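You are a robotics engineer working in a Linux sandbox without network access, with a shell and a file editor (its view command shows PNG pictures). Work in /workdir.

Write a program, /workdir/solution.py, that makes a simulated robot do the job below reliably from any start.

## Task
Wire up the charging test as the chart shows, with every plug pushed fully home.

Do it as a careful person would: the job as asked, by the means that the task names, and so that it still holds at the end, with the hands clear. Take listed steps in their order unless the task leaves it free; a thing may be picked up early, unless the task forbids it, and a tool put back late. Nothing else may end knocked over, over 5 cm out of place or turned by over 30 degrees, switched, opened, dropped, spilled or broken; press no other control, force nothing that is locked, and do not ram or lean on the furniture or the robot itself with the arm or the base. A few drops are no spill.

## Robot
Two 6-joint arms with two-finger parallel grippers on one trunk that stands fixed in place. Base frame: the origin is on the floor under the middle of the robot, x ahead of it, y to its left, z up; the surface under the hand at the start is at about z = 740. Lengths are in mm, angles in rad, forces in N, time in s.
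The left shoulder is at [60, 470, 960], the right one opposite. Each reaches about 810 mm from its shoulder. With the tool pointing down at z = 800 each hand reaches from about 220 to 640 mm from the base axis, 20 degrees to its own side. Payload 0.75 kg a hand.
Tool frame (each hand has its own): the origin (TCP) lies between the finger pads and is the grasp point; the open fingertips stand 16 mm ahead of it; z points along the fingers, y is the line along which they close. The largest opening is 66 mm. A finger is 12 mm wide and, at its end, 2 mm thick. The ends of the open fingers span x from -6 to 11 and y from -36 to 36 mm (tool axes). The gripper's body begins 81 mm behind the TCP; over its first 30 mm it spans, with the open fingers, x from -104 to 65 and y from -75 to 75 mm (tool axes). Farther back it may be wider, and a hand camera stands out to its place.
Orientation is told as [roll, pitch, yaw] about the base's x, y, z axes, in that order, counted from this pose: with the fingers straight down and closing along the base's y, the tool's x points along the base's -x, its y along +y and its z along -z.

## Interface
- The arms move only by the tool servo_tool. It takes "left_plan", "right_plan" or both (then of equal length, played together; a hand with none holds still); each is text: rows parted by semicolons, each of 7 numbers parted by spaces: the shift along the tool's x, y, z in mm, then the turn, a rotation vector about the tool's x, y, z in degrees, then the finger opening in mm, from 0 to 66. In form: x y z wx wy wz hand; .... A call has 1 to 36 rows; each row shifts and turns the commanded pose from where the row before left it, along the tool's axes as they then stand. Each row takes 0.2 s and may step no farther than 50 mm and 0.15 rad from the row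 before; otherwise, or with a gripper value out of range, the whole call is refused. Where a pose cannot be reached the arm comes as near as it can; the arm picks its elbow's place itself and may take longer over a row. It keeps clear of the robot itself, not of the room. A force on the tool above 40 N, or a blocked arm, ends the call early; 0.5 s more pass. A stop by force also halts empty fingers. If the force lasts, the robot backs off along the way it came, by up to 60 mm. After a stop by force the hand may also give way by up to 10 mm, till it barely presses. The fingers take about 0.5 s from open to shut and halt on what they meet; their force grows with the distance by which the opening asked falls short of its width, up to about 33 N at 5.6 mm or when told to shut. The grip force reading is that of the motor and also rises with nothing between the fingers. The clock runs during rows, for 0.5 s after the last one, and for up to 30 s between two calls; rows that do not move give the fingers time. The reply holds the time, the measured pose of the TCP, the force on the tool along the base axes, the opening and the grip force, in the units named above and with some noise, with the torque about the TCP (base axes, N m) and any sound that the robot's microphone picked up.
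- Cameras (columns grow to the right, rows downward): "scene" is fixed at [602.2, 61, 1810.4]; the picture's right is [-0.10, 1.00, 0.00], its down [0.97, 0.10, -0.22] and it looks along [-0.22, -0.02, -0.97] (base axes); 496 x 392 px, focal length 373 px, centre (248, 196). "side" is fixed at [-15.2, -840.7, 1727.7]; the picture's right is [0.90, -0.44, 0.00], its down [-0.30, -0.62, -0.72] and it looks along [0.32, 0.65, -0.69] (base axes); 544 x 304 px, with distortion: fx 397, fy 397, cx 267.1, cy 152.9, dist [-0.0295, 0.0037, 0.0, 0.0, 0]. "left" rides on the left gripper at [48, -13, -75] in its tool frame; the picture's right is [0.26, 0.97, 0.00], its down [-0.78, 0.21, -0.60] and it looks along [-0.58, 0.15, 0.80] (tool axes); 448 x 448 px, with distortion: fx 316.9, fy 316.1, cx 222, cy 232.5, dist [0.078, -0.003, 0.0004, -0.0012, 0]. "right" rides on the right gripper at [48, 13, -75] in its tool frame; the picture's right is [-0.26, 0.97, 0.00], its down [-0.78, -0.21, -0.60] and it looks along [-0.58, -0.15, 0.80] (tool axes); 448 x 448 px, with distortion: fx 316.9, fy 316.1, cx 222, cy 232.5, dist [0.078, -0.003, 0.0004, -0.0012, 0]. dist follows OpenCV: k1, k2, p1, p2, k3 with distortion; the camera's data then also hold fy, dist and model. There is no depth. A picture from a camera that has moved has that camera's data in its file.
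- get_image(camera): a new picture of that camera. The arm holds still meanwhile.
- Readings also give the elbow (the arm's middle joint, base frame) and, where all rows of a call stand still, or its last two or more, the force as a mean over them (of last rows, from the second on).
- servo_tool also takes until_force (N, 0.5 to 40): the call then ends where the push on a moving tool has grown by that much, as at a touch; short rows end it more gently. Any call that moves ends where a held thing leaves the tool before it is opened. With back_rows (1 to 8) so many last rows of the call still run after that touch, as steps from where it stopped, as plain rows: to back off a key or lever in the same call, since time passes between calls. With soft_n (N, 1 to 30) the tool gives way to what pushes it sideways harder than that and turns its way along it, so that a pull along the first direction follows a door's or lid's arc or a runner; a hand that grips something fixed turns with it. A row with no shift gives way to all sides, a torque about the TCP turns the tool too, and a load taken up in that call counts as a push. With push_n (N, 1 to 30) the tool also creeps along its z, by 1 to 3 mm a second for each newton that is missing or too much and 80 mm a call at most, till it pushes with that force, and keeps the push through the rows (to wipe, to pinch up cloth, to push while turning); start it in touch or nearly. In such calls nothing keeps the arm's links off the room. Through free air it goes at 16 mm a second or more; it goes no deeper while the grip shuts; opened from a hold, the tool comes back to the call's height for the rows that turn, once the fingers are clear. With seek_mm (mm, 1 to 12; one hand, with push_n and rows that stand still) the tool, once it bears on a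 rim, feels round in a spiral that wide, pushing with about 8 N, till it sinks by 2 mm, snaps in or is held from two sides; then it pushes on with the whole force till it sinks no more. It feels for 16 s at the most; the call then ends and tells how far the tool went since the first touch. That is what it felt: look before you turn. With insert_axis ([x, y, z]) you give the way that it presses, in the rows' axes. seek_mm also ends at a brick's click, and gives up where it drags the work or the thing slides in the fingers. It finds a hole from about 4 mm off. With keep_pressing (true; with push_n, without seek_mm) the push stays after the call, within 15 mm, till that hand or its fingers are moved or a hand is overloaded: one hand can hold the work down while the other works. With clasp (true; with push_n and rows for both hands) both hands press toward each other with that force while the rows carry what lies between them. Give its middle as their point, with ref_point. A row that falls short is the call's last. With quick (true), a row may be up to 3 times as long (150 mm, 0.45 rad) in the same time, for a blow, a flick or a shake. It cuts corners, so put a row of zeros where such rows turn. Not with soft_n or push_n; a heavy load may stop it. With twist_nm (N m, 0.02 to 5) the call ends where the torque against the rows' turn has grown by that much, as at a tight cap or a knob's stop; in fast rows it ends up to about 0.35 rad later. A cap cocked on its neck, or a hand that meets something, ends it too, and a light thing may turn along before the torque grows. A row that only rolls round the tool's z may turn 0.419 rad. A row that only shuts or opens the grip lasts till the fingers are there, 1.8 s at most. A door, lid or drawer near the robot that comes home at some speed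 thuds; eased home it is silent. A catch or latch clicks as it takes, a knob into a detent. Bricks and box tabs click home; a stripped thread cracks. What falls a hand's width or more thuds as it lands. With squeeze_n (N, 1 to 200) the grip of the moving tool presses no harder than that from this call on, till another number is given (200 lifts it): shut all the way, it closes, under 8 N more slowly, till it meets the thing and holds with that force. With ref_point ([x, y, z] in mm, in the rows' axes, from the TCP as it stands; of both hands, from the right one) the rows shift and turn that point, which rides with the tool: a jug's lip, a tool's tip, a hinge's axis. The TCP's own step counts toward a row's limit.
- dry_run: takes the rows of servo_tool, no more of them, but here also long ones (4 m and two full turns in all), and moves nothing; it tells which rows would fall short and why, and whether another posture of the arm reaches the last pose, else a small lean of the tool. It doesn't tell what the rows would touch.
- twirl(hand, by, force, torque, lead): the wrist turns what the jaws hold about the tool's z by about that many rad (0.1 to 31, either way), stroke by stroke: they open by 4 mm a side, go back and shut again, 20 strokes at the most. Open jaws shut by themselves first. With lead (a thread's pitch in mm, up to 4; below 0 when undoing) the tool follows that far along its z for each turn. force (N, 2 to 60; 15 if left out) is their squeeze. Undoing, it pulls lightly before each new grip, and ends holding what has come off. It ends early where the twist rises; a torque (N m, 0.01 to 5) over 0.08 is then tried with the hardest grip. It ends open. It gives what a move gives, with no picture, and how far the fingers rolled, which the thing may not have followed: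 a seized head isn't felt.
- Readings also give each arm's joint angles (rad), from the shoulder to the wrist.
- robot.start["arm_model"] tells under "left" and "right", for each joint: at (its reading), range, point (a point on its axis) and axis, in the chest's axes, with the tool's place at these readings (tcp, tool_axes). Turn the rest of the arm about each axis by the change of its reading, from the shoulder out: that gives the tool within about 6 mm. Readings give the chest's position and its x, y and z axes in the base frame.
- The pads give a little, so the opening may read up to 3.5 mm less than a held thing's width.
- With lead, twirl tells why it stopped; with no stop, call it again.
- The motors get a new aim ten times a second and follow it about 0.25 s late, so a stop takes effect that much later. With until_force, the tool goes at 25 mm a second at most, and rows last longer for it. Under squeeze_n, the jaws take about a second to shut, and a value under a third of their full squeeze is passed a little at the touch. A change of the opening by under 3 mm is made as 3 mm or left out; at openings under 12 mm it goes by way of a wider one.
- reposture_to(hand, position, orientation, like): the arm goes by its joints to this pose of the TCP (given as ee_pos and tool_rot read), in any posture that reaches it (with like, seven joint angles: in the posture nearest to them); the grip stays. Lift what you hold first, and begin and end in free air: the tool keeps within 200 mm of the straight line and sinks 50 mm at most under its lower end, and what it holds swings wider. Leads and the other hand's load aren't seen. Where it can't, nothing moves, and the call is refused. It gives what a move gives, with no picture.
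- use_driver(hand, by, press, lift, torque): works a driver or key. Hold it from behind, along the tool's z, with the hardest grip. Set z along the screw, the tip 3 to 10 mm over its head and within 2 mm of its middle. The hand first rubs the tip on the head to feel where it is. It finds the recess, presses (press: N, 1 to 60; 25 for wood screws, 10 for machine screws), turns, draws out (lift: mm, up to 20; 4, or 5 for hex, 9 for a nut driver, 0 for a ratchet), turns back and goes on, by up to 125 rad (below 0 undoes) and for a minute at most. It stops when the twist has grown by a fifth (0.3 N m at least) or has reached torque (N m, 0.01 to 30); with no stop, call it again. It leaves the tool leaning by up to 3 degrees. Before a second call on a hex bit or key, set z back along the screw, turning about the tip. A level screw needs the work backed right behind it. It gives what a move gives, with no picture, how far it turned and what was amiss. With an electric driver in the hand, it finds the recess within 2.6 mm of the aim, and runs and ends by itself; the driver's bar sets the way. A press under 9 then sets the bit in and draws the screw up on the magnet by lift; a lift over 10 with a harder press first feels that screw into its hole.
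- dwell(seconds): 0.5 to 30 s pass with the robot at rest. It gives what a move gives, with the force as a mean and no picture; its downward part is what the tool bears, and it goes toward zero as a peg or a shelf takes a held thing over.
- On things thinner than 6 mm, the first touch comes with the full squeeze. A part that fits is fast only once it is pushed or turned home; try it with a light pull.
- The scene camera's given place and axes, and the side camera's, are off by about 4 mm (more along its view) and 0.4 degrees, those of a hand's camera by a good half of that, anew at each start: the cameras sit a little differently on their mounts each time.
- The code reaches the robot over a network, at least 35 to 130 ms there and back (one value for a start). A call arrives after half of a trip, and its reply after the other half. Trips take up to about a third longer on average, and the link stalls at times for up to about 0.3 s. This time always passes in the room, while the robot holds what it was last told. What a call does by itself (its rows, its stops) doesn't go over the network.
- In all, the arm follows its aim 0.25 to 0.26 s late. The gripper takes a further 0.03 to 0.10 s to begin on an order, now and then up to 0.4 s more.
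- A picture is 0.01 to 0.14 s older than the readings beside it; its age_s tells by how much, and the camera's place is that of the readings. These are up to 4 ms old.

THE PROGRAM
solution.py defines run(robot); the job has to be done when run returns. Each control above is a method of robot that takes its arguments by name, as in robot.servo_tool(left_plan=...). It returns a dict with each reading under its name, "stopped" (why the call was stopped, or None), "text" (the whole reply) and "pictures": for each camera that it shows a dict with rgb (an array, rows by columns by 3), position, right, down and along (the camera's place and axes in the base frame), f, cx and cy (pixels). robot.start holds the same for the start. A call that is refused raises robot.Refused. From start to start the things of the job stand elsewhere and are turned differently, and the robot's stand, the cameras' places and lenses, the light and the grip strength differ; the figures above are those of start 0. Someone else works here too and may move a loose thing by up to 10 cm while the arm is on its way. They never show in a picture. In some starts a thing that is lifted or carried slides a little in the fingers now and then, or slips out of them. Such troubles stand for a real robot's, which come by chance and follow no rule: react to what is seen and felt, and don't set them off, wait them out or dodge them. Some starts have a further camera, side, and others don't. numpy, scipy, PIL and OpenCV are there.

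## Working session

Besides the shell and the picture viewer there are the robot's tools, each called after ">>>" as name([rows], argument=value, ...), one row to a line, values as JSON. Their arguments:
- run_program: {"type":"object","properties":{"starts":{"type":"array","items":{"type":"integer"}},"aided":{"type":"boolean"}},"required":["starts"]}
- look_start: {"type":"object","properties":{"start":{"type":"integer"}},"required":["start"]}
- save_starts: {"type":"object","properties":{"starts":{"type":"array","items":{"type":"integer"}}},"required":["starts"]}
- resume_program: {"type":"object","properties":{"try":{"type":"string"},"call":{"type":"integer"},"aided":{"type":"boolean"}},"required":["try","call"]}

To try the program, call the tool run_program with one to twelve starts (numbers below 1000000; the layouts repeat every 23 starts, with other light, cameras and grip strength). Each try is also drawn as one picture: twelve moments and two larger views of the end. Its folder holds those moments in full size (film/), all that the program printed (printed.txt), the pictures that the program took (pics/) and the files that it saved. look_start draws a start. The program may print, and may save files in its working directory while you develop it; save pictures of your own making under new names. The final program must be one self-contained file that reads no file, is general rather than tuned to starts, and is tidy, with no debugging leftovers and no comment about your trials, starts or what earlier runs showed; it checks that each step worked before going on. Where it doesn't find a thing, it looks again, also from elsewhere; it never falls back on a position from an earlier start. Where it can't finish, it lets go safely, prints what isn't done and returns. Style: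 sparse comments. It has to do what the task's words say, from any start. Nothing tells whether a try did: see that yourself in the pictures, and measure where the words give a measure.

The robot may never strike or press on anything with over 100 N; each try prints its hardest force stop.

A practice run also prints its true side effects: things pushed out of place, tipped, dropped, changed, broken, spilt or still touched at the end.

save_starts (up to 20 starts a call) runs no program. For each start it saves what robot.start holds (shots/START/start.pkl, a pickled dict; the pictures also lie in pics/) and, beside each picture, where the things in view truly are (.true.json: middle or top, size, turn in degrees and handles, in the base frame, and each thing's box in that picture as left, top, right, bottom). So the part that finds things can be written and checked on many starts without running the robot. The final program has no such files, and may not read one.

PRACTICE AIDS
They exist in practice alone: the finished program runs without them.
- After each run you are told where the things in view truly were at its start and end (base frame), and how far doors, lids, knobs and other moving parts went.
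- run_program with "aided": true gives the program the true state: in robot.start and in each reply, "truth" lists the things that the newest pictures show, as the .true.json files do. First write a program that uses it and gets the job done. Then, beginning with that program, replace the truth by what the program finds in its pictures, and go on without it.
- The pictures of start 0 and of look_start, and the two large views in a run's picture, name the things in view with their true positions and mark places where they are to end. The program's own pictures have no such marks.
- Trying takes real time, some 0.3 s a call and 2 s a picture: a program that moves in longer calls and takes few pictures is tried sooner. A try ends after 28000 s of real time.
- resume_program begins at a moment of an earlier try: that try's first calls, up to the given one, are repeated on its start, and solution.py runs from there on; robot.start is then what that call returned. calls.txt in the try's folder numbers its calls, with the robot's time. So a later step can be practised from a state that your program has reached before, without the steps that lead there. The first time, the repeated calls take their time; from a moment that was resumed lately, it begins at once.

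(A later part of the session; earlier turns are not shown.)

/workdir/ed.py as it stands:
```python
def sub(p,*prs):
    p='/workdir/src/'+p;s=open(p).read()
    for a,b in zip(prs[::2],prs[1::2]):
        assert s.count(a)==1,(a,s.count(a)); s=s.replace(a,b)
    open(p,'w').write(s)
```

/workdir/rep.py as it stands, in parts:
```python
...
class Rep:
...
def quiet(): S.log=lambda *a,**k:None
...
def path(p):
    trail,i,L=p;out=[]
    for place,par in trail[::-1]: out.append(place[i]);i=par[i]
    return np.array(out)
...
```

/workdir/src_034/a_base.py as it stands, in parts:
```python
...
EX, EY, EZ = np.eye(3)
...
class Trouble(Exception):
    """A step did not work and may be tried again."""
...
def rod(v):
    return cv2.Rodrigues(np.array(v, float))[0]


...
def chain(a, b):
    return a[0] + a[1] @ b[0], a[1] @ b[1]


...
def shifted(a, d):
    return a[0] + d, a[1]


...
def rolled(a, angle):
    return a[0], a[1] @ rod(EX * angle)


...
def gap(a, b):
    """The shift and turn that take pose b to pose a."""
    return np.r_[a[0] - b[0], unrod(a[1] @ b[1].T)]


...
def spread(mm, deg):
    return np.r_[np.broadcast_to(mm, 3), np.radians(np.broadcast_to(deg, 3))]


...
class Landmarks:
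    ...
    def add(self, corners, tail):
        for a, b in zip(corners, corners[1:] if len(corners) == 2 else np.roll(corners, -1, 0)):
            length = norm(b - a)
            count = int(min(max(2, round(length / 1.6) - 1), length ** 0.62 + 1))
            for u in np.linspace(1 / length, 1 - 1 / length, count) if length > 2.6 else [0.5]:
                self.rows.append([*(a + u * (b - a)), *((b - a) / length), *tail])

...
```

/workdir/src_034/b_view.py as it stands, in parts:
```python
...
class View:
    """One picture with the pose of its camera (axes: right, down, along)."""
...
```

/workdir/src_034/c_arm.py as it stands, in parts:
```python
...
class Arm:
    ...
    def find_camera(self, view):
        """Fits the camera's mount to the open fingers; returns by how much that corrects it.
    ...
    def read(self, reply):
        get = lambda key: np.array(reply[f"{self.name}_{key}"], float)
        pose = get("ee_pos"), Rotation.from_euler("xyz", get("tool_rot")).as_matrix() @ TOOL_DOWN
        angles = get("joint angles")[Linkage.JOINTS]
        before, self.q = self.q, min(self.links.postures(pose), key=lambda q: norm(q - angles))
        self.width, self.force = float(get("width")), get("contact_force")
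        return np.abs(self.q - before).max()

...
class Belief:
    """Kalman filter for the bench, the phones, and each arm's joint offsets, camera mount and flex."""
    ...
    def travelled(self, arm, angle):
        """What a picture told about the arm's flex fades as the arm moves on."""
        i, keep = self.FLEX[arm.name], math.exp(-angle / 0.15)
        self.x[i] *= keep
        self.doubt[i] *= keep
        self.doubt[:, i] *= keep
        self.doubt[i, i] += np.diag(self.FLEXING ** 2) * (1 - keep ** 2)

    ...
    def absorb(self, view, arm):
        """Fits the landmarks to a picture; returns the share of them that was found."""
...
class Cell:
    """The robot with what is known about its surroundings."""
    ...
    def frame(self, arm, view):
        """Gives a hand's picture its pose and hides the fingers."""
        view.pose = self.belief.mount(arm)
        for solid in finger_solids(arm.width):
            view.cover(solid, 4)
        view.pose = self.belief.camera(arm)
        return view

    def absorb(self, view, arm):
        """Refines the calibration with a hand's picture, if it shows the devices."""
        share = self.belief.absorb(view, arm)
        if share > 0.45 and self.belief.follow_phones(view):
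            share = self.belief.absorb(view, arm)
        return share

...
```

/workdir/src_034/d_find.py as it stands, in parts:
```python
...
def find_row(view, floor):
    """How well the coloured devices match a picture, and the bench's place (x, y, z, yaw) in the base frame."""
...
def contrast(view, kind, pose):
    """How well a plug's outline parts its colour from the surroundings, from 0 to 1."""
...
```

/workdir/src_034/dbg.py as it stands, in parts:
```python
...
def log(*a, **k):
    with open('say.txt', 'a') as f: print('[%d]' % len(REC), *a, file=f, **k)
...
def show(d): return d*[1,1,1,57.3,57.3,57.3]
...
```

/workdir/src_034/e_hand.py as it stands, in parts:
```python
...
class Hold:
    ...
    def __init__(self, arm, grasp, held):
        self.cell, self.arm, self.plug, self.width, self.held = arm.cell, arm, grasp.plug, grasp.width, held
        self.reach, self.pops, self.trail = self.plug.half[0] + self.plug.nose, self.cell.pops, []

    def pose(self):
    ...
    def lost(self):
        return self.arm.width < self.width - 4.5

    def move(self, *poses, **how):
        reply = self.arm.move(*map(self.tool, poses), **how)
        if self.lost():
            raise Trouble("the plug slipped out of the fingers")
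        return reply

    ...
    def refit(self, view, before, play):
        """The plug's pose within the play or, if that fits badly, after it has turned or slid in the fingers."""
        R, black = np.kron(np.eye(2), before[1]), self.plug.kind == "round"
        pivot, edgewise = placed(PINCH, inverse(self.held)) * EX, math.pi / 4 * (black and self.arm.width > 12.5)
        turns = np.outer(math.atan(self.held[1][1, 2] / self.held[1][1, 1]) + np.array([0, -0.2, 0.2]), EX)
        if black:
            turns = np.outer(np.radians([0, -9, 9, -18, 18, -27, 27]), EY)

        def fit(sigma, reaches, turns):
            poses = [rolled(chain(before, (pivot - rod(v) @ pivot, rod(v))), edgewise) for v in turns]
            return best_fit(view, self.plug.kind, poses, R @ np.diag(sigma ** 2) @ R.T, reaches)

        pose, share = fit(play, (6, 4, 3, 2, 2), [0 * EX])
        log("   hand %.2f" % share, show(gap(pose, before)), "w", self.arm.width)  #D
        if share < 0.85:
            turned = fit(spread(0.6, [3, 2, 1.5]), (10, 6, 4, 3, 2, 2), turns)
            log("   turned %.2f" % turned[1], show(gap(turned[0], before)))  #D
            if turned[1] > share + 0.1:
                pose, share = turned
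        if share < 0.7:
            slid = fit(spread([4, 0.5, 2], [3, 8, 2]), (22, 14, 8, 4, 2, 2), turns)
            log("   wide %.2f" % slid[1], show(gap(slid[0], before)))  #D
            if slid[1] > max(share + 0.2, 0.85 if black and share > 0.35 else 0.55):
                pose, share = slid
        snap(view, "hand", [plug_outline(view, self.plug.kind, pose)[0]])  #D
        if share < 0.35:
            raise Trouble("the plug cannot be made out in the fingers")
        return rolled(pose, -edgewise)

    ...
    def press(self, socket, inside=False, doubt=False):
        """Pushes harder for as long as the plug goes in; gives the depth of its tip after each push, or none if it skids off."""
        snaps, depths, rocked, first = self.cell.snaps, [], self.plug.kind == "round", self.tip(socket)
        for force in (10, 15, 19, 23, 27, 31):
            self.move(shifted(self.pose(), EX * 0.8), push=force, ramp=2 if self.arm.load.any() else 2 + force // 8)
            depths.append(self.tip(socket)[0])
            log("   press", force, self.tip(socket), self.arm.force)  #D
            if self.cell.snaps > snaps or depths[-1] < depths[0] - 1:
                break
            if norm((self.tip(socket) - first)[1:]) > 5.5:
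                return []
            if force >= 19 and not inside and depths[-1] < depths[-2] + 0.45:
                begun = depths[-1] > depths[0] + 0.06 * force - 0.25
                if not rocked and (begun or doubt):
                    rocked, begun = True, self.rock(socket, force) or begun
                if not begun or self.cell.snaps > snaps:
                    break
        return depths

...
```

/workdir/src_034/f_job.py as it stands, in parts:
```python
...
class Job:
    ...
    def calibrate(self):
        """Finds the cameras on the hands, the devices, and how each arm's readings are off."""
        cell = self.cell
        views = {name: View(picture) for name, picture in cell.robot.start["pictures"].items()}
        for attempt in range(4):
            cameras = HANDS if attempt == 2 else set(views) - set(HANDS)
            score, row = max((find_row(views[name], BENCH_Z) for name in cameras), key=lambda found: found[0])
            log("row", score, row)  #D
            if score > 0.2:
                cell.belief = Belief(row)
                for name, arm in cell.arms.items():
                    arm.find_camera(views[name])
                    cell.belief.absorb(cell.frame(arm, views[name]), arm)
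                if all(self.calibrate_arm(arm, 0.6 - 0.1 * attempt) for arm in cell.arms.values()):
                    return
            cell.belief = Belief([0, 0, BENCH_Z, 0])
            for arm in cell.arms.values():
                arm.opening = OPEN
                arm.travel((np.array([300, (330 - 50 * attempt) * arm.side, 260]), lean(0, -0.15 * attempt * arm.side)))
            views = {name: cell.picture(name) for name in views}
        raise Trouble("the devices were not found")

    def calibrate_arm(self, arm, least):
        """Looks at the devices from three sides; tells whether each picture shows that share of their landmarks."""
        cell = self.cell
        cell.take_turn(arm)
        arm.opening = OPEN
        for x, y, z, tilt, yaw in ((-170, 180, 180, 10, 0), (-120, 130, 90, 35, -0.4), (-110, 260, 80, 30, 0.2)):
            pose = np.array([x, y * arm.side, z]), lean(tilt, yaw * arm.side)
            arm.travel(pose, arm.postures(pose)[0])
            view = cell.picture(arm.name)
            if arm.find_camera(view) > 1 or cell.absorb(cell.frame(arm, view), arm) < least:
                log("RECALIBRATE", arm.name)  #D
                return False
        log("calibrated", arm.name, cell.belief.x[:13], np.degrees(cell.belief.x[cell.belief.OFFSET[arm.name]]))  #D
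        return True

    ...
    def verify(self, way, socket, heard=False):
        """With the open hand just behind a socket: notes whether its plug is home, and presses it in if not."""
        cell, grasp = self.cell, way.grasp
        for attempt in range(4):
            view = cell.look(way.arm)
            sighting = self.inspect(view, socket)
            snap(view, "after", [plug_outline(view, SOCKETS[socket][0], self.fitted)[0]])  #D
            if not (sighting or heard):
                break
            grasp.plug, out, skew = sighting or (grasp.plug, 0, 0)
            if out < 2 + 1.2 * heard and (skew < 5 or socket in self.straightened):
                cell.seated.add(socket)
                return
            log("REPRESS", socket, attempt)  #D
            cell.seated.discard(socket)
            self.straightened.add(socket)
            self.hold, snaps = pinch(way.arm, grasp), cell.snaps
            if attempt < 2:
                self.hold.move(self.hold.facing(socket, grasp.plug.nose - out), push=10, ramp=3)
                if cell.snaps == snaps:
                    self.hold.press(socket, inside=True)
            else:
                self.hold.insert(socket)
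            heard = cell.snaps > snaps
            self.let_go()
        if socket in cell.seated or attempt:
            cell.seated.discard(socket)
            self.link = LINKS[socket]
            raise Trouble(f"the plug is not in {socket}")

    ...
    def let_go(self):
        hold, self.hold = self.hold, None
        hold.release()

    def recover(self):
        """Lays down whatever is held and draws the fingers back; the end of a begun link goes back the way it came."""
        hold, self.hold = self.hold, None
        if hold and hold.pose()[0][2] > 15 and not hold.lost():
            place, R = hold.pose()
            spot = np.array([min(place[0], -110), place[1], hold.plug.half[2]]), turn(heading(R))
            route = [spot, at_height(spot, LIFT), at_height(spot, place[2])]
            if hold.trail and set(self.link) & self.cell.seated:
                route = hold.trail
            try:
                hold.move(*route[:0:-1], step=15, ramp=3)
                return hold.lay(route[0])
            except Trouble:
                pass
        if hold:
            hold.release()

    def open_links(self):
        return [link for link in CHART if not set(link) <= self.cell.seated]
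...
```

```bash
cd /workdir && grep -h -B2 "   wide " runs/029*/say.txt runs/03*/say.txt | grep -v "^--" | sed 's/  */ /g' | awk '{printf "%s %s %s | ", $1,$2,$3; if($2=="wide") print $4,$5,$6,$7,$8,$9,$10}' | head -60; python3 - <<'EOF'
import pickle
for k in ('wide','narrow','round'):
    D=pickle.load(open('/workdir/ds_%s.pkl'%k,'rb'))
    for o in D:
        for p in o['pics']:
            if p['w']=='hand' and float(p['line'].split()[0])<.7 and '954' not in o['run']: print(k,o['run'],p['i'],p['line'][:5],sum(f[1][0]==10 for f in o['press']),end=' ; ')
EOF
```

```text
[148] press 23 | [150] hand 0.61 | [150] wide 0.59 | [-0.55 -0.02 -0.38 0.68 2.27 0.17] 
[606] width 10.0 | [607] hand 0.47 | [607] wide 0.81 | [ 0.7 0.37 5.22 -2. 0.21 -2.2
[274] hand 0.33 | [274] rolled 0.41 | [274] wide 0.46 | [ 1.06 -0.72 0.37 0.21 1.26 0.49]
[192] hand 0.67 | [192] turned 0.71 | [192] wide 0.75 | [ 1.35 -0.01 0.94 0.08 -2.97 -0.09]
[201] hand 0.61 | [201] turned 0.67 | [201] wide 0.75 | [ 2.77 0.39 -3.52 -6.5 -12.65 -3.48]
[215] hand 0.61 | [215] turned 0.65 | [215] wide 0.63 | [-0.06 -0. -0.03 0.27 0.09 -0.13] 
[231] hand 0.67 | [231] turned 0.72 | [231] wide 0.71 | [-0.08 -0. -0.04 0.81 0.16 -0.27] 
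[240] hand 0.67 | [240] turned 0.72 | [240] wide 0.72 | [-0.19 -0.02 0.02 0.3 -0.08 -0.22] 
[248] hand 0.67 | [248] turned 0.71 | [248] wide 0.78 | [ 3.12 0.53 -1.24 0.68 0.48 -1.98]
[257] hand 0.67 | [257] turned 0.76 | [257] wide 0.76 | [ 0.08 0. 0.05 0.82 -0.11 -0.28]
[322] hand 0.69 | [322] turned 0.69 | [322] wide 1.00 | [ -8.25 -0.21 0.51 -0.86 -13.95 0.73]
wide 029_start4 473  0.69 1 ; wide 030_start45 120  0.67 1 ; wide 031_start20 334  0.17 1 ; narrow 031_start13 423  0.17 1 ; narrow 031_start59 274  0.33 0 ; narrow 034_start1051 357  0.32 2 ; round 029_start5 150  0.61 2 ; round 031_start34 607  0.47 0 ; 
```

```bash
cd /workdir && python3 - <<'EOF'
from ed import sub
sub('e_hand.py',
'''        def fit(sigma, reaches, turns):
            poses = [rolled(chain(before, (pivot - rod(v) @ pivot, rod(v))), edgewise) for v in turns]
''','''        def fit(sigma, reaches, turns, slide=0):
            poses = [rolled(chain(before, (pivot - rod(v) @ (pivot - EX * slide), rod(v))), edgewise) for v in turns]
''',
'''        if share < 0.7:
            slid = fit(''','''        if share < 0.8 and not black:
            least = max(share + 0.15, 0.9)
            for pitch, slide in itertools.product(np.radians([0, -12, 12, -24, 24, -36, -50]), (0, -6, 6)):
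                swung = fit(spread([3, 0.5, 2], [3, 6, 2]), (10, 6, 4, 2, 2), [EY * pitch], slide)
                if swung[1] > max(share, least) and contrast(view, self.plug.kind, swung[0]) > 0.8:
                    pose, share = swung
                    log("   swung %.2f" % share, show(gap(pose, before)))  #D
        if share < 0.7:
            slid = fit(''',
'''        self.reach, self.pops, self.trail = self.plug.half[0] + self.plug.nose, self.cell.pops, []
''','''        self.reach, self.pops, self.trail, self.as_taken = self.plug.half[0] + self.plug.nose, self.cell.pops, [], held
''')
sub('f_job.py',
'''        if hold and hold.pose()[0][2] > 15 and not hold.lost():
''','''        if hold:
            hold.held = hold.as_taken
        if hold and hold.pose()[0][2] > 15 and not hold.lost():
''')
EOF
./mk.sh a_ b_ c_ d_ e_ f_; cat rep.py | head -40; cat > q45.py <<'EOF'
# replay of the calibration with and without the first pictures
from rep import *
import sys
quiet()
for d in sorted(glob.glob('runs/029*')+glob.glob('runs/03[014]*'))[int(sys.argv[1])::2]:
    if not os.path.exists(d+'/log.pkl'): continue
    L=pickle.load(open(d+'/log.pkl','rb'))
    n=[int(l.split(']')[0][1:]) for l in open(d+'/say.txt') if 'calibrated right' in l][0]
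    pics=[i for i in range(1,n+1) if L[i]['tool']=='get_image' and list(L[i]['pictures'])[0] in S.HANDS][-6:]
    s=''
    for first in (1,0):
        R=Rep.__new__(Rep);R.L=L;R.start=L[0];cell=S.Cell(R)
        views={k:S.View(p) for k,p in L[0]['pictures'].items()}
        if first: score,row=max((S.find_row(views[k],740.) for k in set(views)-set(S.HANDS)),key=lambda f:f[0])
        cell.belief=S.Belief(row);sh=[]
        for h,arm in cell.arms.items():
            arm.mount=L[n]['mount'][h]
            if first: sh.append(cell.belief.absorb(cell.frame(arm,views[h]),arm))
        for i in pics:
            h=list(L[i]['pictures'])[0];arm=cell.arms[h];cell.belief.travelled(arm,arm.read(L[i]))
            sh.append(cell.absorb(cell.frame(arm,S.View(L[i]['pictures'][h])),arm))
        s+=' | '+' '.join('%2.0f'%(100*x) for x in sh)+' x%.0f y%.0f'%tuple(cell.belief.x[:2])
    print(d[5:].ljust(14),s,flush=True)
EOF
python3 q45.py 0 > o1.txt 2>&1 & python3 q45.py 1 > o2.txt 2>&1; wait; cat o1.txt o2.txt | sort | cut -c1-200
```

```text
from tools import *
import solution as S
np.set_printoptions(linewidth=220, suppress=True, precision=2)
S.log=lambda *a,**k:print(*a,**k)
class Rep:
    def __init__(s,run):
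        s.L=log(run);s.start=s.L[0];s.cell=S.Cell(s);s.B=s.cell.belief
        for h,arm in s.cell.arms.items(): arm.mount=S.find_mount(S.View(s.start['pictures'][h]),arm.mount,arm.width)[0]
    def at(s,i):
        r=s.L[i];s.B.x=r['x'].copy()
        if r.get('doubt') is not None: s.B.doubt=r['doubt'].copy()
        j=i
        while 'left_ee_pos' not in s.L[j]: j-=1
        for h,a in s.cell.arms.items():
            a.read(s.L[j])
            if 'mount' in r: a.mount=r['mount'][h]
        if r['pictures']:
            h=list(r['pictures'])[0];v=S.View(r['pictures'][h])
            if h in S.HANDS: return s.cell.arms[h],s.cell.frame(s.cell.arms[h],v)
def draw(v,pts=(),scale=2,crop=None):
    im=cv2.resize(v.rgb[...,::-1],None,fx=scale,fy=scale,interpolation=cv2.INTER_CUBIC)
    for k,P in enumerate(pts):
        if len(P):
            for u in v.project(np.array(P)): cv2.circle(im,tuple(int(x) for x in ((u+.5)*scale-.5)*16),14,[(255,0,255),(0,255,0),(255,255,0),(0,0,255)][k%4],-1,cv2.LINE_AA,4)
    if crop:
        c=v.project(np.array(pts[0])).mean(0)*scale;im=cv2.getRectSubPix(im,(crop,crop),tuple(map(float,c)))
    return np.ascontiguousarray(im[::-1,::-1])
def sheet(ims,cols,out='v/m.jpg'):
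    ims=list(ims)+[ims[0]*0]*(-len(ims)%cols)
    cv2.imwrite(out,np.vstack([np.hstack(ims[i:i+cols]) for i in range(0,len(ims),cols)]))

def quiet(): S.log=lambda *a,**k:None
def pics(R): return [i for i,r in enumerate(R.L) if i and r['pictures']]
def seen(R,i):
    arm,v=R.at(i);v.share=R.B.absorb(v,arm);return v
def true_plugs(things,row):
    out=[]
    for t in things:
        if 'plug' in t['name']:
            k=t['name'].split()[0];R=S.turn(np.radians(t['yaw']+90));out.append((k,(np.array(t['centre'])-row-R[:,0]*S.PLUGS[k][2]/2,R),t['tilt'],t['foot_top_z']))
                                                                           ~~~~~~~~^^^^^^
                                                                           ~~~~~~~~^^^^^^
                               ~~~~~^^^^^^^^^^^^^^^^^^^^^^
                               ~~~~~^^^^^^^^^^^^^^^^^^^^^^
           ~~~^^^^^^^^^^
           ~~~^^^^^^^^^^
    get = lambda key: np.array(reply[f"{self.name}_{key}"], float)
    get = lambda key: np.array(reply[f"{self.name}_{key}"], float)
    h=list(L[i]['pictures'])[0];arm=cell.arms[h];cell.belief.travelled(arm,arm.read(L[i]))
    h=list(L[i]['pictures'])[0];arm=cell.arms[h];cell.belief.travelled(arm,arm.read(L[i]))
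    pose = get("ee_pos"), Rotation.from_euler("xyz", get("tool_rot")).as_matrix() @ TOOL_DOWN
    pose = get("ee_pos"), Rotation.from_euler("xyz", get("tool_rot")).as_matrix() @ TOOL_DOWN
  File "/workdir/q45.py", line 20, in <module>
  File "/workdir/q45.py", line 20, in <module>
  File "/workdir/solution.py", line 554, in <lambda>
  File "/workdir/solution.py", line 554, in <lambda>
  File "/workdir/solution.py", line 555, in read
  File "/workdir/solution.py", line 555, in read
KeyError: 'left_ee_pos'
KeyError: 'left_ee_pos'
Traceback (most recent call last):
Traceback (most recent call last):
```

```bash
cd /workdir && python3 - <<'EOF'
s=open('q45.py').read()
s=s.replace("cell.belief.travelled(arm,arm.read(L[i]))","cell.belief.travelled(arm,arm.read(L[i-1]))")
open('q45.py','w').write(s)
EOF
python3 q45.py 0 > o1.txt 2>&1 & python3 q45.py 1 > o2.txt 2>&1; wait; cat o1.txt o2.txt | sort | cut -c1-200
```

```text
029_start1      | 96 92 98 97 99 96 89 93 x538 y-1 | 99 97 99 96 89 93 x538 y-1
029_start10     | 97 78 98 97 99 90 82 88 x538 y-103 | 98 97 99 89 83 88 x538 y-103
029_start13     | 84 82 98 96 99 60 83 39 x436 y-45 | 98 96 99 93 84 13 x443 y-38
029_start2      | 92 87 99 96 99 96 90 94 x485 y-49 | 99 96 100 96 90 93 x485 y-49
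029_start4      | 94 94 99 96 99 96 92 94 x541 y-46 | 99 96 99 96 93 94 x541 y-46
029_start5      | 91 88 97 97 99 91 84 89 x491 y54 | 97 97 99 92 84 89 x491 y54
029_start6      | 88 86 94 88 95 91 85 90 x485 y3 | 94 88 95 91 86 90 x485 y3
029_start7      | 87 90 95 92 97 92 86 90 x533 y48 | 97 92 97 92 86 89 x534 y48
030_start12     | 90 84 98 91 98 93 86 93 x485 y-49 | 98 90 97 92 86 91 x485 y-49
030_start14     | 92 83 99 96 99 89 82 88 x484 y52 | 99 96 99 89 82 88 x485 y52
030_start15     | 87 83 94 85 95 94 88 91 x538 y-2 | 94 85 97 94 88 91 x538 y-2
030_start18     | 98 88 99 98 99 95 90 94 x539 y-96 | 99 98 99 95 90 94 x539 y-96
030_start21     | 86 92 97 93 98 97 92 95 x493 y99 | 97 94 98 97 93 95 x493 y99
030_start32     | 81 21 95 88 98 93 88 94 x531 y2 | 96 89 99 92 88 94 x531 y1
030_start39     | 93 82 98 97 98 88 82 82 x487 y1 | 98 97 99 89 82 83 x487 y1
030_start40     | 90 91 98 95 99 96 90 94 x490 y-45 | 98 94 99 96 90 94 x490 y-45
030_start45     | 90 85 97 94 99 88 82 88 x535 y6 | 98 94 97 87 82 88 x534 y6
031_start13     | 83 84 99 95 100 95 88 92 x431 y-48 | 97 95 100 94 88 91 x432 y-46
031_start20     | 96 83 98 97 99 94 86 91 x535 y-52 | 99 97 99 93 86 91 x535 y-52
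031_start23     | 92 73 97 91 98 93 89 92 x538 y-4 | 98 91 98 93 90 92 x537 y-4
031_start26     | 87 78 97 90 99 85 81 86 x488 y1 | 96 91 99 85 81 86 x488 y0
031_start31     | 92 91 98 94 94 94 90 93 x485 y94 | 98 95 95 94 90 93 x485 y93
031_start34     | 93 94 99 94 99 97 91 92 x489 y-49 | 98 95 99 97 91 93 x489 y-50
031_start42     | 82 75 91 85 97 89 82 91 x535 y-99 | 91 84 97 89 82 92 x534 y-99
031_start59     | 85 80 99 95 99 89 84 89 x432 y-47 | 98 95 99 88 84 88 x431 y-46
034_start1003   | 95 82 99 97 99 95 87 93 x485 y53 | 100 97 99 95 87 93 x485 y52
034_start1017   | 86 89 99 95 99 96 89 93 x491 y54 | 98 96 100 95 89 93 x491 y54
034_start1029   | 83 96 94 88 98 97 91 95 x489 y-44 | 94 85 98 97 91 95 x489 y-43
034_start1051   | 89 95 97 91 98 96 91 94 x487 y1 | 97 91 98 96 90 94 x487 y2
034_start1077   | 94 87 97 93 99 94 88 91 x535 y-98 | 97 93 99 94 88 91 x535 y-98
034_start933    | 81 81 100 96 100 94 86 92 x431 y-48 | 99 95 100 94 86 91 x432 y-46
034_start954    | 93 82 99 94 98 94 85 93 x489 y-50 | 98 94 98 94 85 91 x490 y-50
034_start974    | 91 88 96 92 96 95 89 93 x485 y94 | 98 93 96 95 89 93 x485 y93
```

```bash
cd /workdir && python3 - <<'EOF'
from ed import sub
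sub('f_job.py',
'''            if score > 0.2:
                cell.belief = Belief(row)
                for name, arm in cell.arms.items():
                    arm.find_camera(views[name])
                    cell.belief.absorb(cell.frame(arm, views[name]), arm)
                if all(self.calibrate_arm(arm, 0.6 - 0.1 * attempt) for arm in cell.arms.values()):
                    return
''','''            cell.belief = Belief(row)
            if score > 0.2 and all(self.calibrate_arm(arm, 0.6 - 0.1 * attempt) for arm in cell.arms.values()):
                return
''',
'''        for x, y, z, tilt, yaw in ((-170, 180, 180, 10, 0), (-120, 130, 90, 35, -0.4), (-110, 260, 80, 30, 0.2)):
''','''        stations = (-170, 180, 180, 10, 0), (-120, 130, 90, 35, -0.4), (-110, 260, 80, 30, 0.2)
        for (x, y, z, tilt, yaw), correction in zip(stations, (50, 1, 1)):
''',
'''            if arm.find_camera(view) > 1 or''','''            if arm.find_camera(view) > correction or''')
EOF
./mk.sh a_ b_ c_ d_ e_ f_; cat > q46.py <<'EOF'
from rep import *
import sys
d='runs/034_start974';L=pickle.load(open(d+'/log.pkl','rb'))
for pics in ([12,15,19,22],[31,34,38,41],[3]):
    R=Rep.__new__(Rep);R.L=L;R.start=L[0];cell=S.Cell(R);cell.belief=S.Belief([480,108,740,0]);sh=[]
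    for i in pics:
        h=list(L[i]['pictures'])[0];arm=cell.arms[h];cell.belief.travelled(arm,arm.read(L[i-1]));v=S.View(L[i]['pictures'][h]);arm.find_camera(v)
        sh.append(cell.absorb(cell.frame(arm,v),arm))
    print(np.array(sh),cell.belief.x[:13])
EOF
python3 q46.py; python3 q44.py narrow 2>&1 | grep 954
```

```text
mount left 1.00 [-2.3   3.8  -1.13  0.04 -0.04 -0.14]
mount left 1.00 [-0.01 -0.03  0.01 -0.02  0.   -0.01]
mount left 1.00 [ 0.02  0.02 -0.    0.01 -0.01  0.01]
mount right 0.97 [-1.24  0.01  0.44  0.07 -0.05  0.2 ]
PHONE 3 125 -28.982229796581226 -13.483406564693713 34.03172557160605
[0.97 0.93 0.96 0.94] [485.44  94.26 739.72  -0.01  -0.14  -0.07   0.    -0.17  -0.07   0.   -29.22  -0.08   0.  ]
mount left 1.00 [-2.28  3.77 -1.11  0.03 -0.06 -0.15]
mount left 1.00 [-0.03 -0.01 -0.01 -0.01  0.02 -0.01]
mount left 1.00 [ 0.   -0.    0.01 -0.   -0.    0.  ]
mount right 0.97 [-1.24 -0.    0.42  0.06 -0.05  0.2 ]
PHONE 3 127 -29.452045766995273 -15.049350782629526 35.13016937379752
[0.98 0.94 0.96 0.94] [485.2   94.29 739.76  -0.01  -0.06   0.01   0.    -0.07   0.07   0.   -29.22  -0.06   0.  ]
mount left 1.00 [-2.28  3.75 -1.13  0.02 -0.05 -0.16]
[0.97] [486.98  99.04 740.1   -0.     0.13   0.16   0.     0.02   0.06   0.     0.     0.     0.  ]
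034_start954 192 4 0.81 0.89 > 1.00 0.96 (-24, 0) tip [-4.8 -0.   9.3] rot [ -1. -25.   0.] presses 12 0.40s
034_start954 609 2 0.89 0.00 > 0.59 0.62 (-24, -6) tip [-5.3 -0.7  6.3] rot [ -1. -22.  -0.] presses 1 0.38s
```

```bash
cd /workdir && grep "^\[495\]\|^\[500\]" runs/034_start1077/say.txt | cut -c1-400; grep "^\[29[0-9]\]\|^\[30[0-9]\]\|^\[35[0-9]\]\|^\[36[0-9]\]" runs/034_start974/say.txt | grep -v "candidate\|lead\|option" | sed 's/  */ /g' | cut -c1-220
```

```text
[495] REPLY stopped in row 3 (right hand): the arm was blocked; the commanded pose is now the measured one ['stopped in row 3 (right hand): the arm was blocked; the commanded pose is now the measured one']
[495]    press 27 [ 7.93 -0.15  0.04] [0.5 1.3 0.6]
[500] REPLY stopped in row 6 (right hand): the arm was blocked; the commanded pose is now the measured one ['stopped in row 6 (right hand): the arm was blocked; the commanded pose is now the measured one']
[500]    press 31 [ 8.92 -0.05 -1.22] [ 2.2  0.8 -0.2]
[290] press 15 [ 5.72 -0.06 -0.13] [-14.2 -0.3 -1.3]
[291] press 19 [ 6.28 -0.24 -0.19] [-21.7 5.5 0.7]
[292] press 23 [ 6.97 -0.64 -0.31] [-25.4 5.6 0.6]
[293] press 27 [ 7.97 -0.84 -0.6 ] [-28.8 4.9 -0.1]
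[294] REPLY stopped in row 3 (left hand): the arm was blocked; the commanded pose is now the measured one ['stopped in row 3 (left hand): the arm was blocked; the commanded pose is now the measured one']
[294] press 31 [ 8.55 -0.18 -0.5 ] [-0.3 0.7 3.2]
[297] absorb left n 251 blur 1.2 share 0.67
[297] gap HUB 3 0.93 0.96 out 1.6 skew 4 [-0.53 0.24]
[297] SEATED HUB 3
[304] gap HUB 3 0.90 0.90 out 2.2 skew 6 [0.55 0.06]
[304] gap HUB 3 0.93 0.87 out 2.0 skew 4 [-0.82 0.07]
[304] REVISIT HUB 3
[307] absorb left n 238 blur 1.3 share 0.62
[307] gap HUB 3 0.83 0.92 out 1.1 skew 4 [-0.66 0.48]
[307] gap HUB IN 1.00 0.89 out -0.2 skew 1 [0.05 0.1 ]
[307] gap SUPPLY OUT 0.94 0.78 out -0.3 skew 1 [0.46 0.01]
[307] ===== METER IN [ -19.5 -197.8 36. ] 0.0 cost 1.5 None [array([-193.4 , -134.57, 113.97]), array([ -50.5 , -197.8 , 142.81])]
[307] pick right narrow [-193.4 -134.57 3.78] -70 (24, 0, -2, 7, 0) mess 0.0 cost 1.5 out [0. 0. 0.] [ 1.21 0.86 0.88 -0.22 1.68 2.51]
[354] gap HUB 3 0.91 0.90 out 2.3 skew 0 [0.66 0.05]
[354] gap HUB 3 1.00 0.87 out 2.0 skew 1 [-0.36 0.12]
[354] gap HUB 3 0.91 0.88 out 2.5 skew 1 [ 0.29 -0.02]
[354] REVISIT HUB 3
[356] absorb left n 242 blur 1.3 share 0.64
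[356] gap HUB 3 0.93 0.96 out 2.2 skew 2 [0.13 0. ]
[356] REPRESS HUB 3 0
[364] at miss 0.5 share 0.85 [-0.1 -0.02 0.18 -0.18 0.74 0.62] [-0.36 0.37 -0.05 -0.15 0.03 -0.18] [-0.6 -0.5 2.6]
[365] width 15.8 17.0
[367] REPLY None ['heard: snap']
[367] press 10 [ 8.13 -0.36 -0.16] [-13.8 4.6 2.4]
```

```bash
cd /workdir && cat > q47.py <<'EOF'
import glob,re,sys
tot=0
for d in sorted(glob.glob('runs/029*')+glob.glob('runs/03[0-9]*')+glob.glob('runs/04*')):
    snaps=0;last=''
    for l in open(d+'/say.txt'):
        if '=====' in l: snaps=0;presses=[]
        if 'REPLY' in l and 'snap' in l: snaps+=1
        if re.match(r'\[\d+\] +press',l): presses.append(l.split()[2]+':'+l.split('[')[2].split()[0])
        if ' gap ' in l: last=l.strip()
        if 'SEATED' in l:
            tot+=1
            if snaps!=1: print(d[5:],l.strip(),'snaps',snaps,last.split('gap')[1],presses[-7:])
print(tot)
EOF
python3 q47.py; grep -h "heard" runs/029*/say.txt runs/03*/say.txt | sed 's/.*heard/heard/' | sort | uniq -c; grep -h "REPLY stopped" runs/029*/say.txt runs/03*/say.txt | sed 's/.*): //' | cut -c1-60 | sort | uniq -c
```

```text
034_start1077 [503] SEATED HUB 2 snaps 0  HUB 2 1.00 0.94 out 0.3 skew 1 [0.53 0.5 ] ['10:3.5', '15:5.3', '19:6.63', '23:8.02', '27:7.93', '31:8.92']
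034_start974 [297] SEATED HUB 3 snaps 0  HUB 3 0.93 0.96 out 1.6 skew 4 [-0.53  0.24] ['10:3.81', '15:5.72', '19:6.28', '23:6.97', '27:7.97', '31:8.55']
326
      1 heard: pop']
      1 heard: pop, pop']
      1 heard: snap', 'stopped in row 3 (left hand): the arm was blocked; the commanded pose is now the measured one']
      1 heard: snap', 'stopped in row 3 (right hand): the arm was blocked; the commanded pose is now the measured one']
    323 heard: snap']
      1 heard: thud', 'stopped in row 9 (left hand): the held thing left the tool; the commanded pose is now the measured one']
     16 the arm was blocked; the commanded pose is now the measured 
      2 the force on the tool passed its limit at 40 N (the readings
      1 the held thing left the tool; the commanded pose is now the 
```

```bash
cd /workdir && python3 - <<'EOF'
from ed import sub
sub('f_job.py',
'''        """With the open hand just behind a socket: notes whether its plug is home, and presses it in if not."""
        cell, grasp = self.cell, way.grasp
        for attempt in range(4):
''','''        """With the open hand just behind a socket: notes whether its plug is home, and presses it in if not.

        A plug can bind just short of home, so it has to have snapped in; the picture alone counts only after every remedy.
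        """
        cell, grasp = self.cell, way.grasp
        fast = socket in cell.seated and not cell.pops
        for attempt in range(5):
''',
'''            if out < 2 + 1.2 * heard and (skew < 5 or socket in self.straightened):
                cell.seated.add(socket)
                return
            log("REPRESS", socket, attempt)  #D
''','''            if out < (3.2 if heard else 2 if fast else 0.8 if attempt == 4 else -math.inf) and (skew < 5 or socket in self.straightened):
                cell.seated.add(socket)
                return
            if attempt == 4:
                break
            log("REPRESS", socket, attempt)  #D
''')
EOF
sed -n '/def verify/,/def find_leads/p;/def fetch/,/def let_go/p' src/f_job.py
```

```text
    def verify(self, way, socket, heard=False):
        """With the open hand just behind a socket: notes whether its plug is home, and presses it in if not.

        A plug can bind just short of home, so it has to have snapped in; the picture alone counts only after every remedy.
        """
        cell, grasp = self.cell, way.grasp
        fast = socket in cell.seated and not cell.pops
        for attempt in range(5):
            view = cell.look(way.arm)
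            sighting = self.inspect(view, socket)
            snap(view, "after", [plug_outline(view, SOCKETS[socket][0], self.fitted)[0]])  #D
            if not (sighting or heard):
                break
            grasp.plug, out, skew = sighting or (grasp.plug, 0, 0)
            if out < (3.2 if heard else 2 if fast else 0.8 if attempt == 4 else -math.inf) and (skew < 5 or socket in self.straightened):
                cell.seated.add(socket)
                return
            if attempt == 4:
                break
            log("REPRESS", socket, attempt)  #D
            cell.seated.discard(socket)
            self.straightened.add(socket)
            self.hold, snaps = pinch(way.arm, grasp), cell.snaps
            if attempt < 2:
                self.hold.move(self.hold.facing(socket, grasp.plug.nose - out), push=10, ramp=3)
                if cell.snaps == snaps:
                    self.hold.press(socket, inside=True)
            else:
                self.hold.insert(socket)
            heard = cell.snaps > snaps
            self.let_go()
        if socket in cell.seated or attempt:
            cell.seated.discard(socket)
            self.link = LINKS[socket]
            raise Trouble(f"the plug is not in {socket}")

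    def find_leads(self, links):
    def fetch(self, move):
        """Plugs one plug in, or else moves it to a better place."""
        cell, way, socket, plug = self.cell, move.way, move.socket, move.way.grasp.plug
        log("=====" if move.home else "STAGE", socket, way.goal[0], round(heading(way.goal[1]), 1), "cost %.1f" % move.cost, move.landing and (move.landing.plug.pose[0], round(math.degrees(heading(move.landing.plug.pose[1])))), [p[0] for p in move.via])  #D
        self.tries[socket, move.home] += 1
        (self.unplug if plug.socket else self.pick)(way)
        self.hold.lift(move.via[0])
        if move.landing:
            self.hold.carry(move.via[1], step=15, rest=8)
            self.memory.laid[socket] = move.landing.plug.pose[0]
        self.hold.carry(move.via[-1], step=20)
        self.botched.clear()
        if not move.home:
            self.hold.lay(way.goal)
            plug.pose, self.hold, self.tries[socket, True] = way.goal, None, 0
            self.failures[self.link] += self.tries[socket, False] > 1
            if plug.mate.socket:
                self.memory.laid[plug.mate.socket] = plug.pose[0]
            return
        snaps = cell.snaps
        self.tried.add(socket)
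        self.hold.insert(socket)
        self.let_go()
        plug.pose = cell.plug_in(socket).pose
        self.straightened.discard(socket)
        cell.seated.add(socket)
        self.verify(way, socket, cell.snaps > snaps)
        self.tries[socket, True] = self.tries[socket, False] = self.failures[self.link] = 0
        log("SEATED", socket)  #D

    def let_go(self):
```

```bash
cd /workdir && python3 - <<'EOF'
from ed import sub
sub('f_job.py',
'''        cell, grasp = self.cell, way.grasp
        fast = socket in cell.seated and not cell.pops
''','''        cell, grasp = self.cell, way.grasp
        fast = heard or socket in cell.seated and not cell.pops
''',
'''            if out < (3.2 if heard else 2 if fast else 0.8 if attempt == 4 else -math.inf) and (skew < 5 or socket in self.straightened):
                cell.seated.add(socket)
                return
            if attempt == 4:
                break
''','''            home = out < 2 + 1.2 * heard if fast else attempt == 4 and out < 0.8
            if home and (skew < 5 or socket in self.straightened):
                cell.seated.add(socket)
                return
            if attempt == 4:
                break
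''',
'''            heard = cell.snaps > snaps
            self.let_go()
''','''            heard = cell.snaps > snaps
            fast = heard or fast and attempt < 2
            self.let_go()
''',
'''        cell.seated.add(socket)
        self.verify(way, socket, cell.snaps > snaps)
''','''        self.verify(way, socket, cell.snaps > snaps)
        if socket not in cell.seated:
            raise Trouble(f"the plug did not stay in {socket}")
''')
sub('e_hand.py',
'''            self.move(shifted(self.pose(), EX * 0.8), push=force, ramp=2 if self.arm.load.any() else 2 + force // 8)
''','''            reply = self.move(shifted(self.pose(), EX * 0.8), push=force, ramp=2 if self.arm.load.any() else 2 + force // 8)
''',
'''            if self.cell.snaps > snaps or depths[-1] < depths[0] - 1:
''','''            if self.cell.snaps > snaps or reply["stopped"] or depths[-1] < depths[0] - 1:
''')
EOF
./mk.sh a_ b_ c_ d_ e_ f_; grep -h -A3 "REPLY stopped" runs/029*/say.txt runs/03[0-4]*/say.txt | sed 's/  */ /g;s/REPLY stopped in row//;s/the commanded.*//' | cut -c1-110 | grep -v "absorb\|^--" | head -70
```

```text
[140]  3 (left hand): the arm was blocked; 
[140] press 23 [8.96 0.52 0.15] [ 5.4 -6.9 -0.1]
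[143] gap HUB 3 1.00 0.98 out 0.3 skew 0 [-0.56 -0.05]
[143] SEATED HUB 3
[368]  3 (left hand): the arm was blocked; 
[368] press 23 [5.72 0.09 0.87] [-0.5 -0.6 0.2]
[370] hand 0.90 [-0.03 -0.1 -0.24 -0. 2.49 -0.01] w 15.8
[372] lined [-3.66 -0.61 -0.12]
[338]  9 (left hand): the held thing left the tool; 
[338] TROUBLE the plug slipped out of the fingers
[340] stations 1626 [('right', array([-100, -80, 200])), ('right', array([-220, -240, 200])), ('right', array(
[148]  3 (right hand): the arm was blocked; 
[148] press 23 [ 6.59 -0.53 1.31] [-3.3 -7.3 0.9]
[150] hand 0.61 [-0.18 -0.01 -0.51 0.07 1.95 0.15] w 9.9
[150] wide 0.59 [-0.55 -0.02 -0.38 0.68 2.27 0.17]
[455]  3 (right hand): the arm was blocked; 
[455] press 27 [11.43 -0.36 1.21] [ 2.4 1.6 -2.2]
[458] gap SUPPLY OUT 0.81 0.55 out -1.3 skew 1 [1.24 0.22]
[458] SEATED SUPPLY OUT
[421]  3 (left hand): the arm was blocked; 
[421] press 27 [8.2 0.11 0.12] [ 2.9 -4. 1.3]
[423] hand 0.79 [-0.03 0.14 0.02 0.01 0.58 -0.08] w 16.0
[423] rolled 0.96 [ 0.23 0.44 0.05 2.22 1.55 -0.35]
[289]  3 (left hand): the arm was blocked; 
[289] press 31 [11.9 -0.47 2.82] [ 1. -1. 0.9]
[292] gap HUB 1 1.00 1.00 out 2.9 skew 3 [-0.17 -0.28]
[292] REPRESS HUB 1 0
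[304]  3 (left hand): the arm was blocked; 
[304] press 27 [ 8.01 -0.48 -0.53] [ 0.3 -1.5 -0.5]
[307] gap HUB 1 1.00 0.99 out 0.2 skew 1 [ 0.06 -0.09]
[149]  3 (left hand): the arm was blocked; 
[149] press 27 [ 12.84 -0.62 -12.51] [-2. 3.2 1. ]
[150]  6 (left hand): the arm was blocked; 
[150] press 31 [ 13.71 -0.57 -12.8 ] [-1.7 2.4 1.7]
[153] gap HUB IN 0.44 0.00 out 3.3 skew 3 [1.53 0.48]
[153] TROUBLE the plug is not in HUB IN
[317]  3 (left hand): the arm was blocked; 
[317] press 27 [16.78 -0.76 -6.92] [-1.1 2.9 1.7]
[318]  6 (left hand): the arm was blocked; 
[318] press 31 [17. -0.76 -7.2 ] [-1.3 1.6 1. ]
[320] hand 0.82 [ 0.01 -0.03 0. 0.08 -0.02 -0.05] w 10.0
[323] lined [-2.18 -0.22 0.02]
[540]  1 (left hand): the force on the tool passed its limit at 40 N (the readings are from after the stop); 
[540] width 20.7 13.0
[542] TROUBLE the fingers did not shut on the plug alone
[132]  1 (right hand): the force on the tool passed its limit at 40 N (the readings are from after the stop); 
[132] width 15.9 17.0
[133] hand 1.00 [-0.17 0.13 0.03 0.28 0.04 0.26] w 15.9
[334]  1 (left hand): the arm was blocked; 
[334] rock -0.12 [ 1.42 -3.63 3.66] [-5.6 10.4 2.4] [-5.2 -0.52 -0.52]
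[336] hand 1.00 [-0.01 0.05 -0.04 0.04 0.24 -0.22] w 15.9
[339] lined [-2.47 -1.15 2.4 ]
[345]  3 (left hand): the arm was blocked; 
[345] press 23 [ 2.44 -3.89 -4.67] [ 1.8 -4.7 -0.4]
[347] hand 0.92 [-0.3 -0.05 -0.23 -0.08 -4.37 0.02] w 15.9
[350] lined [-3.35 -1.63 2.46]
[495]  3 (right hand): the arm was blocked; 
[495] press 27 [ 7.93 -0.15 0.04] [0.5 1.3 0.6]
[496] rock 0.06 [ 7.88 -0.13 0.15] [ 5.2 7. -1.7] [3.38 0.01 0.12]
[497] rock 0.12 [ 7.88 0.3 -0.13] [ 5.9 8.1 -3.9] [6.39 0.02 0.78]
[500]  6 (right hand): the arm was blocked; 
[500] press 31 [ 8.92 -0.05 -1.22] [ 2.2 0.8 -0.2]
[503] gap HUB 2 1.00 0.94 out 0.3 skew 1 [0.53 0.5 ]
[294]  3 (left hand): the arm was blocked; 
[294] press 31 [ 8.55 -0.18 -0.5 ] [-0.3 0.7 3.2]
[297] gap HUB 3 0.93 0.96 out 1.6 skew 4 [-0.53 0.24]
```

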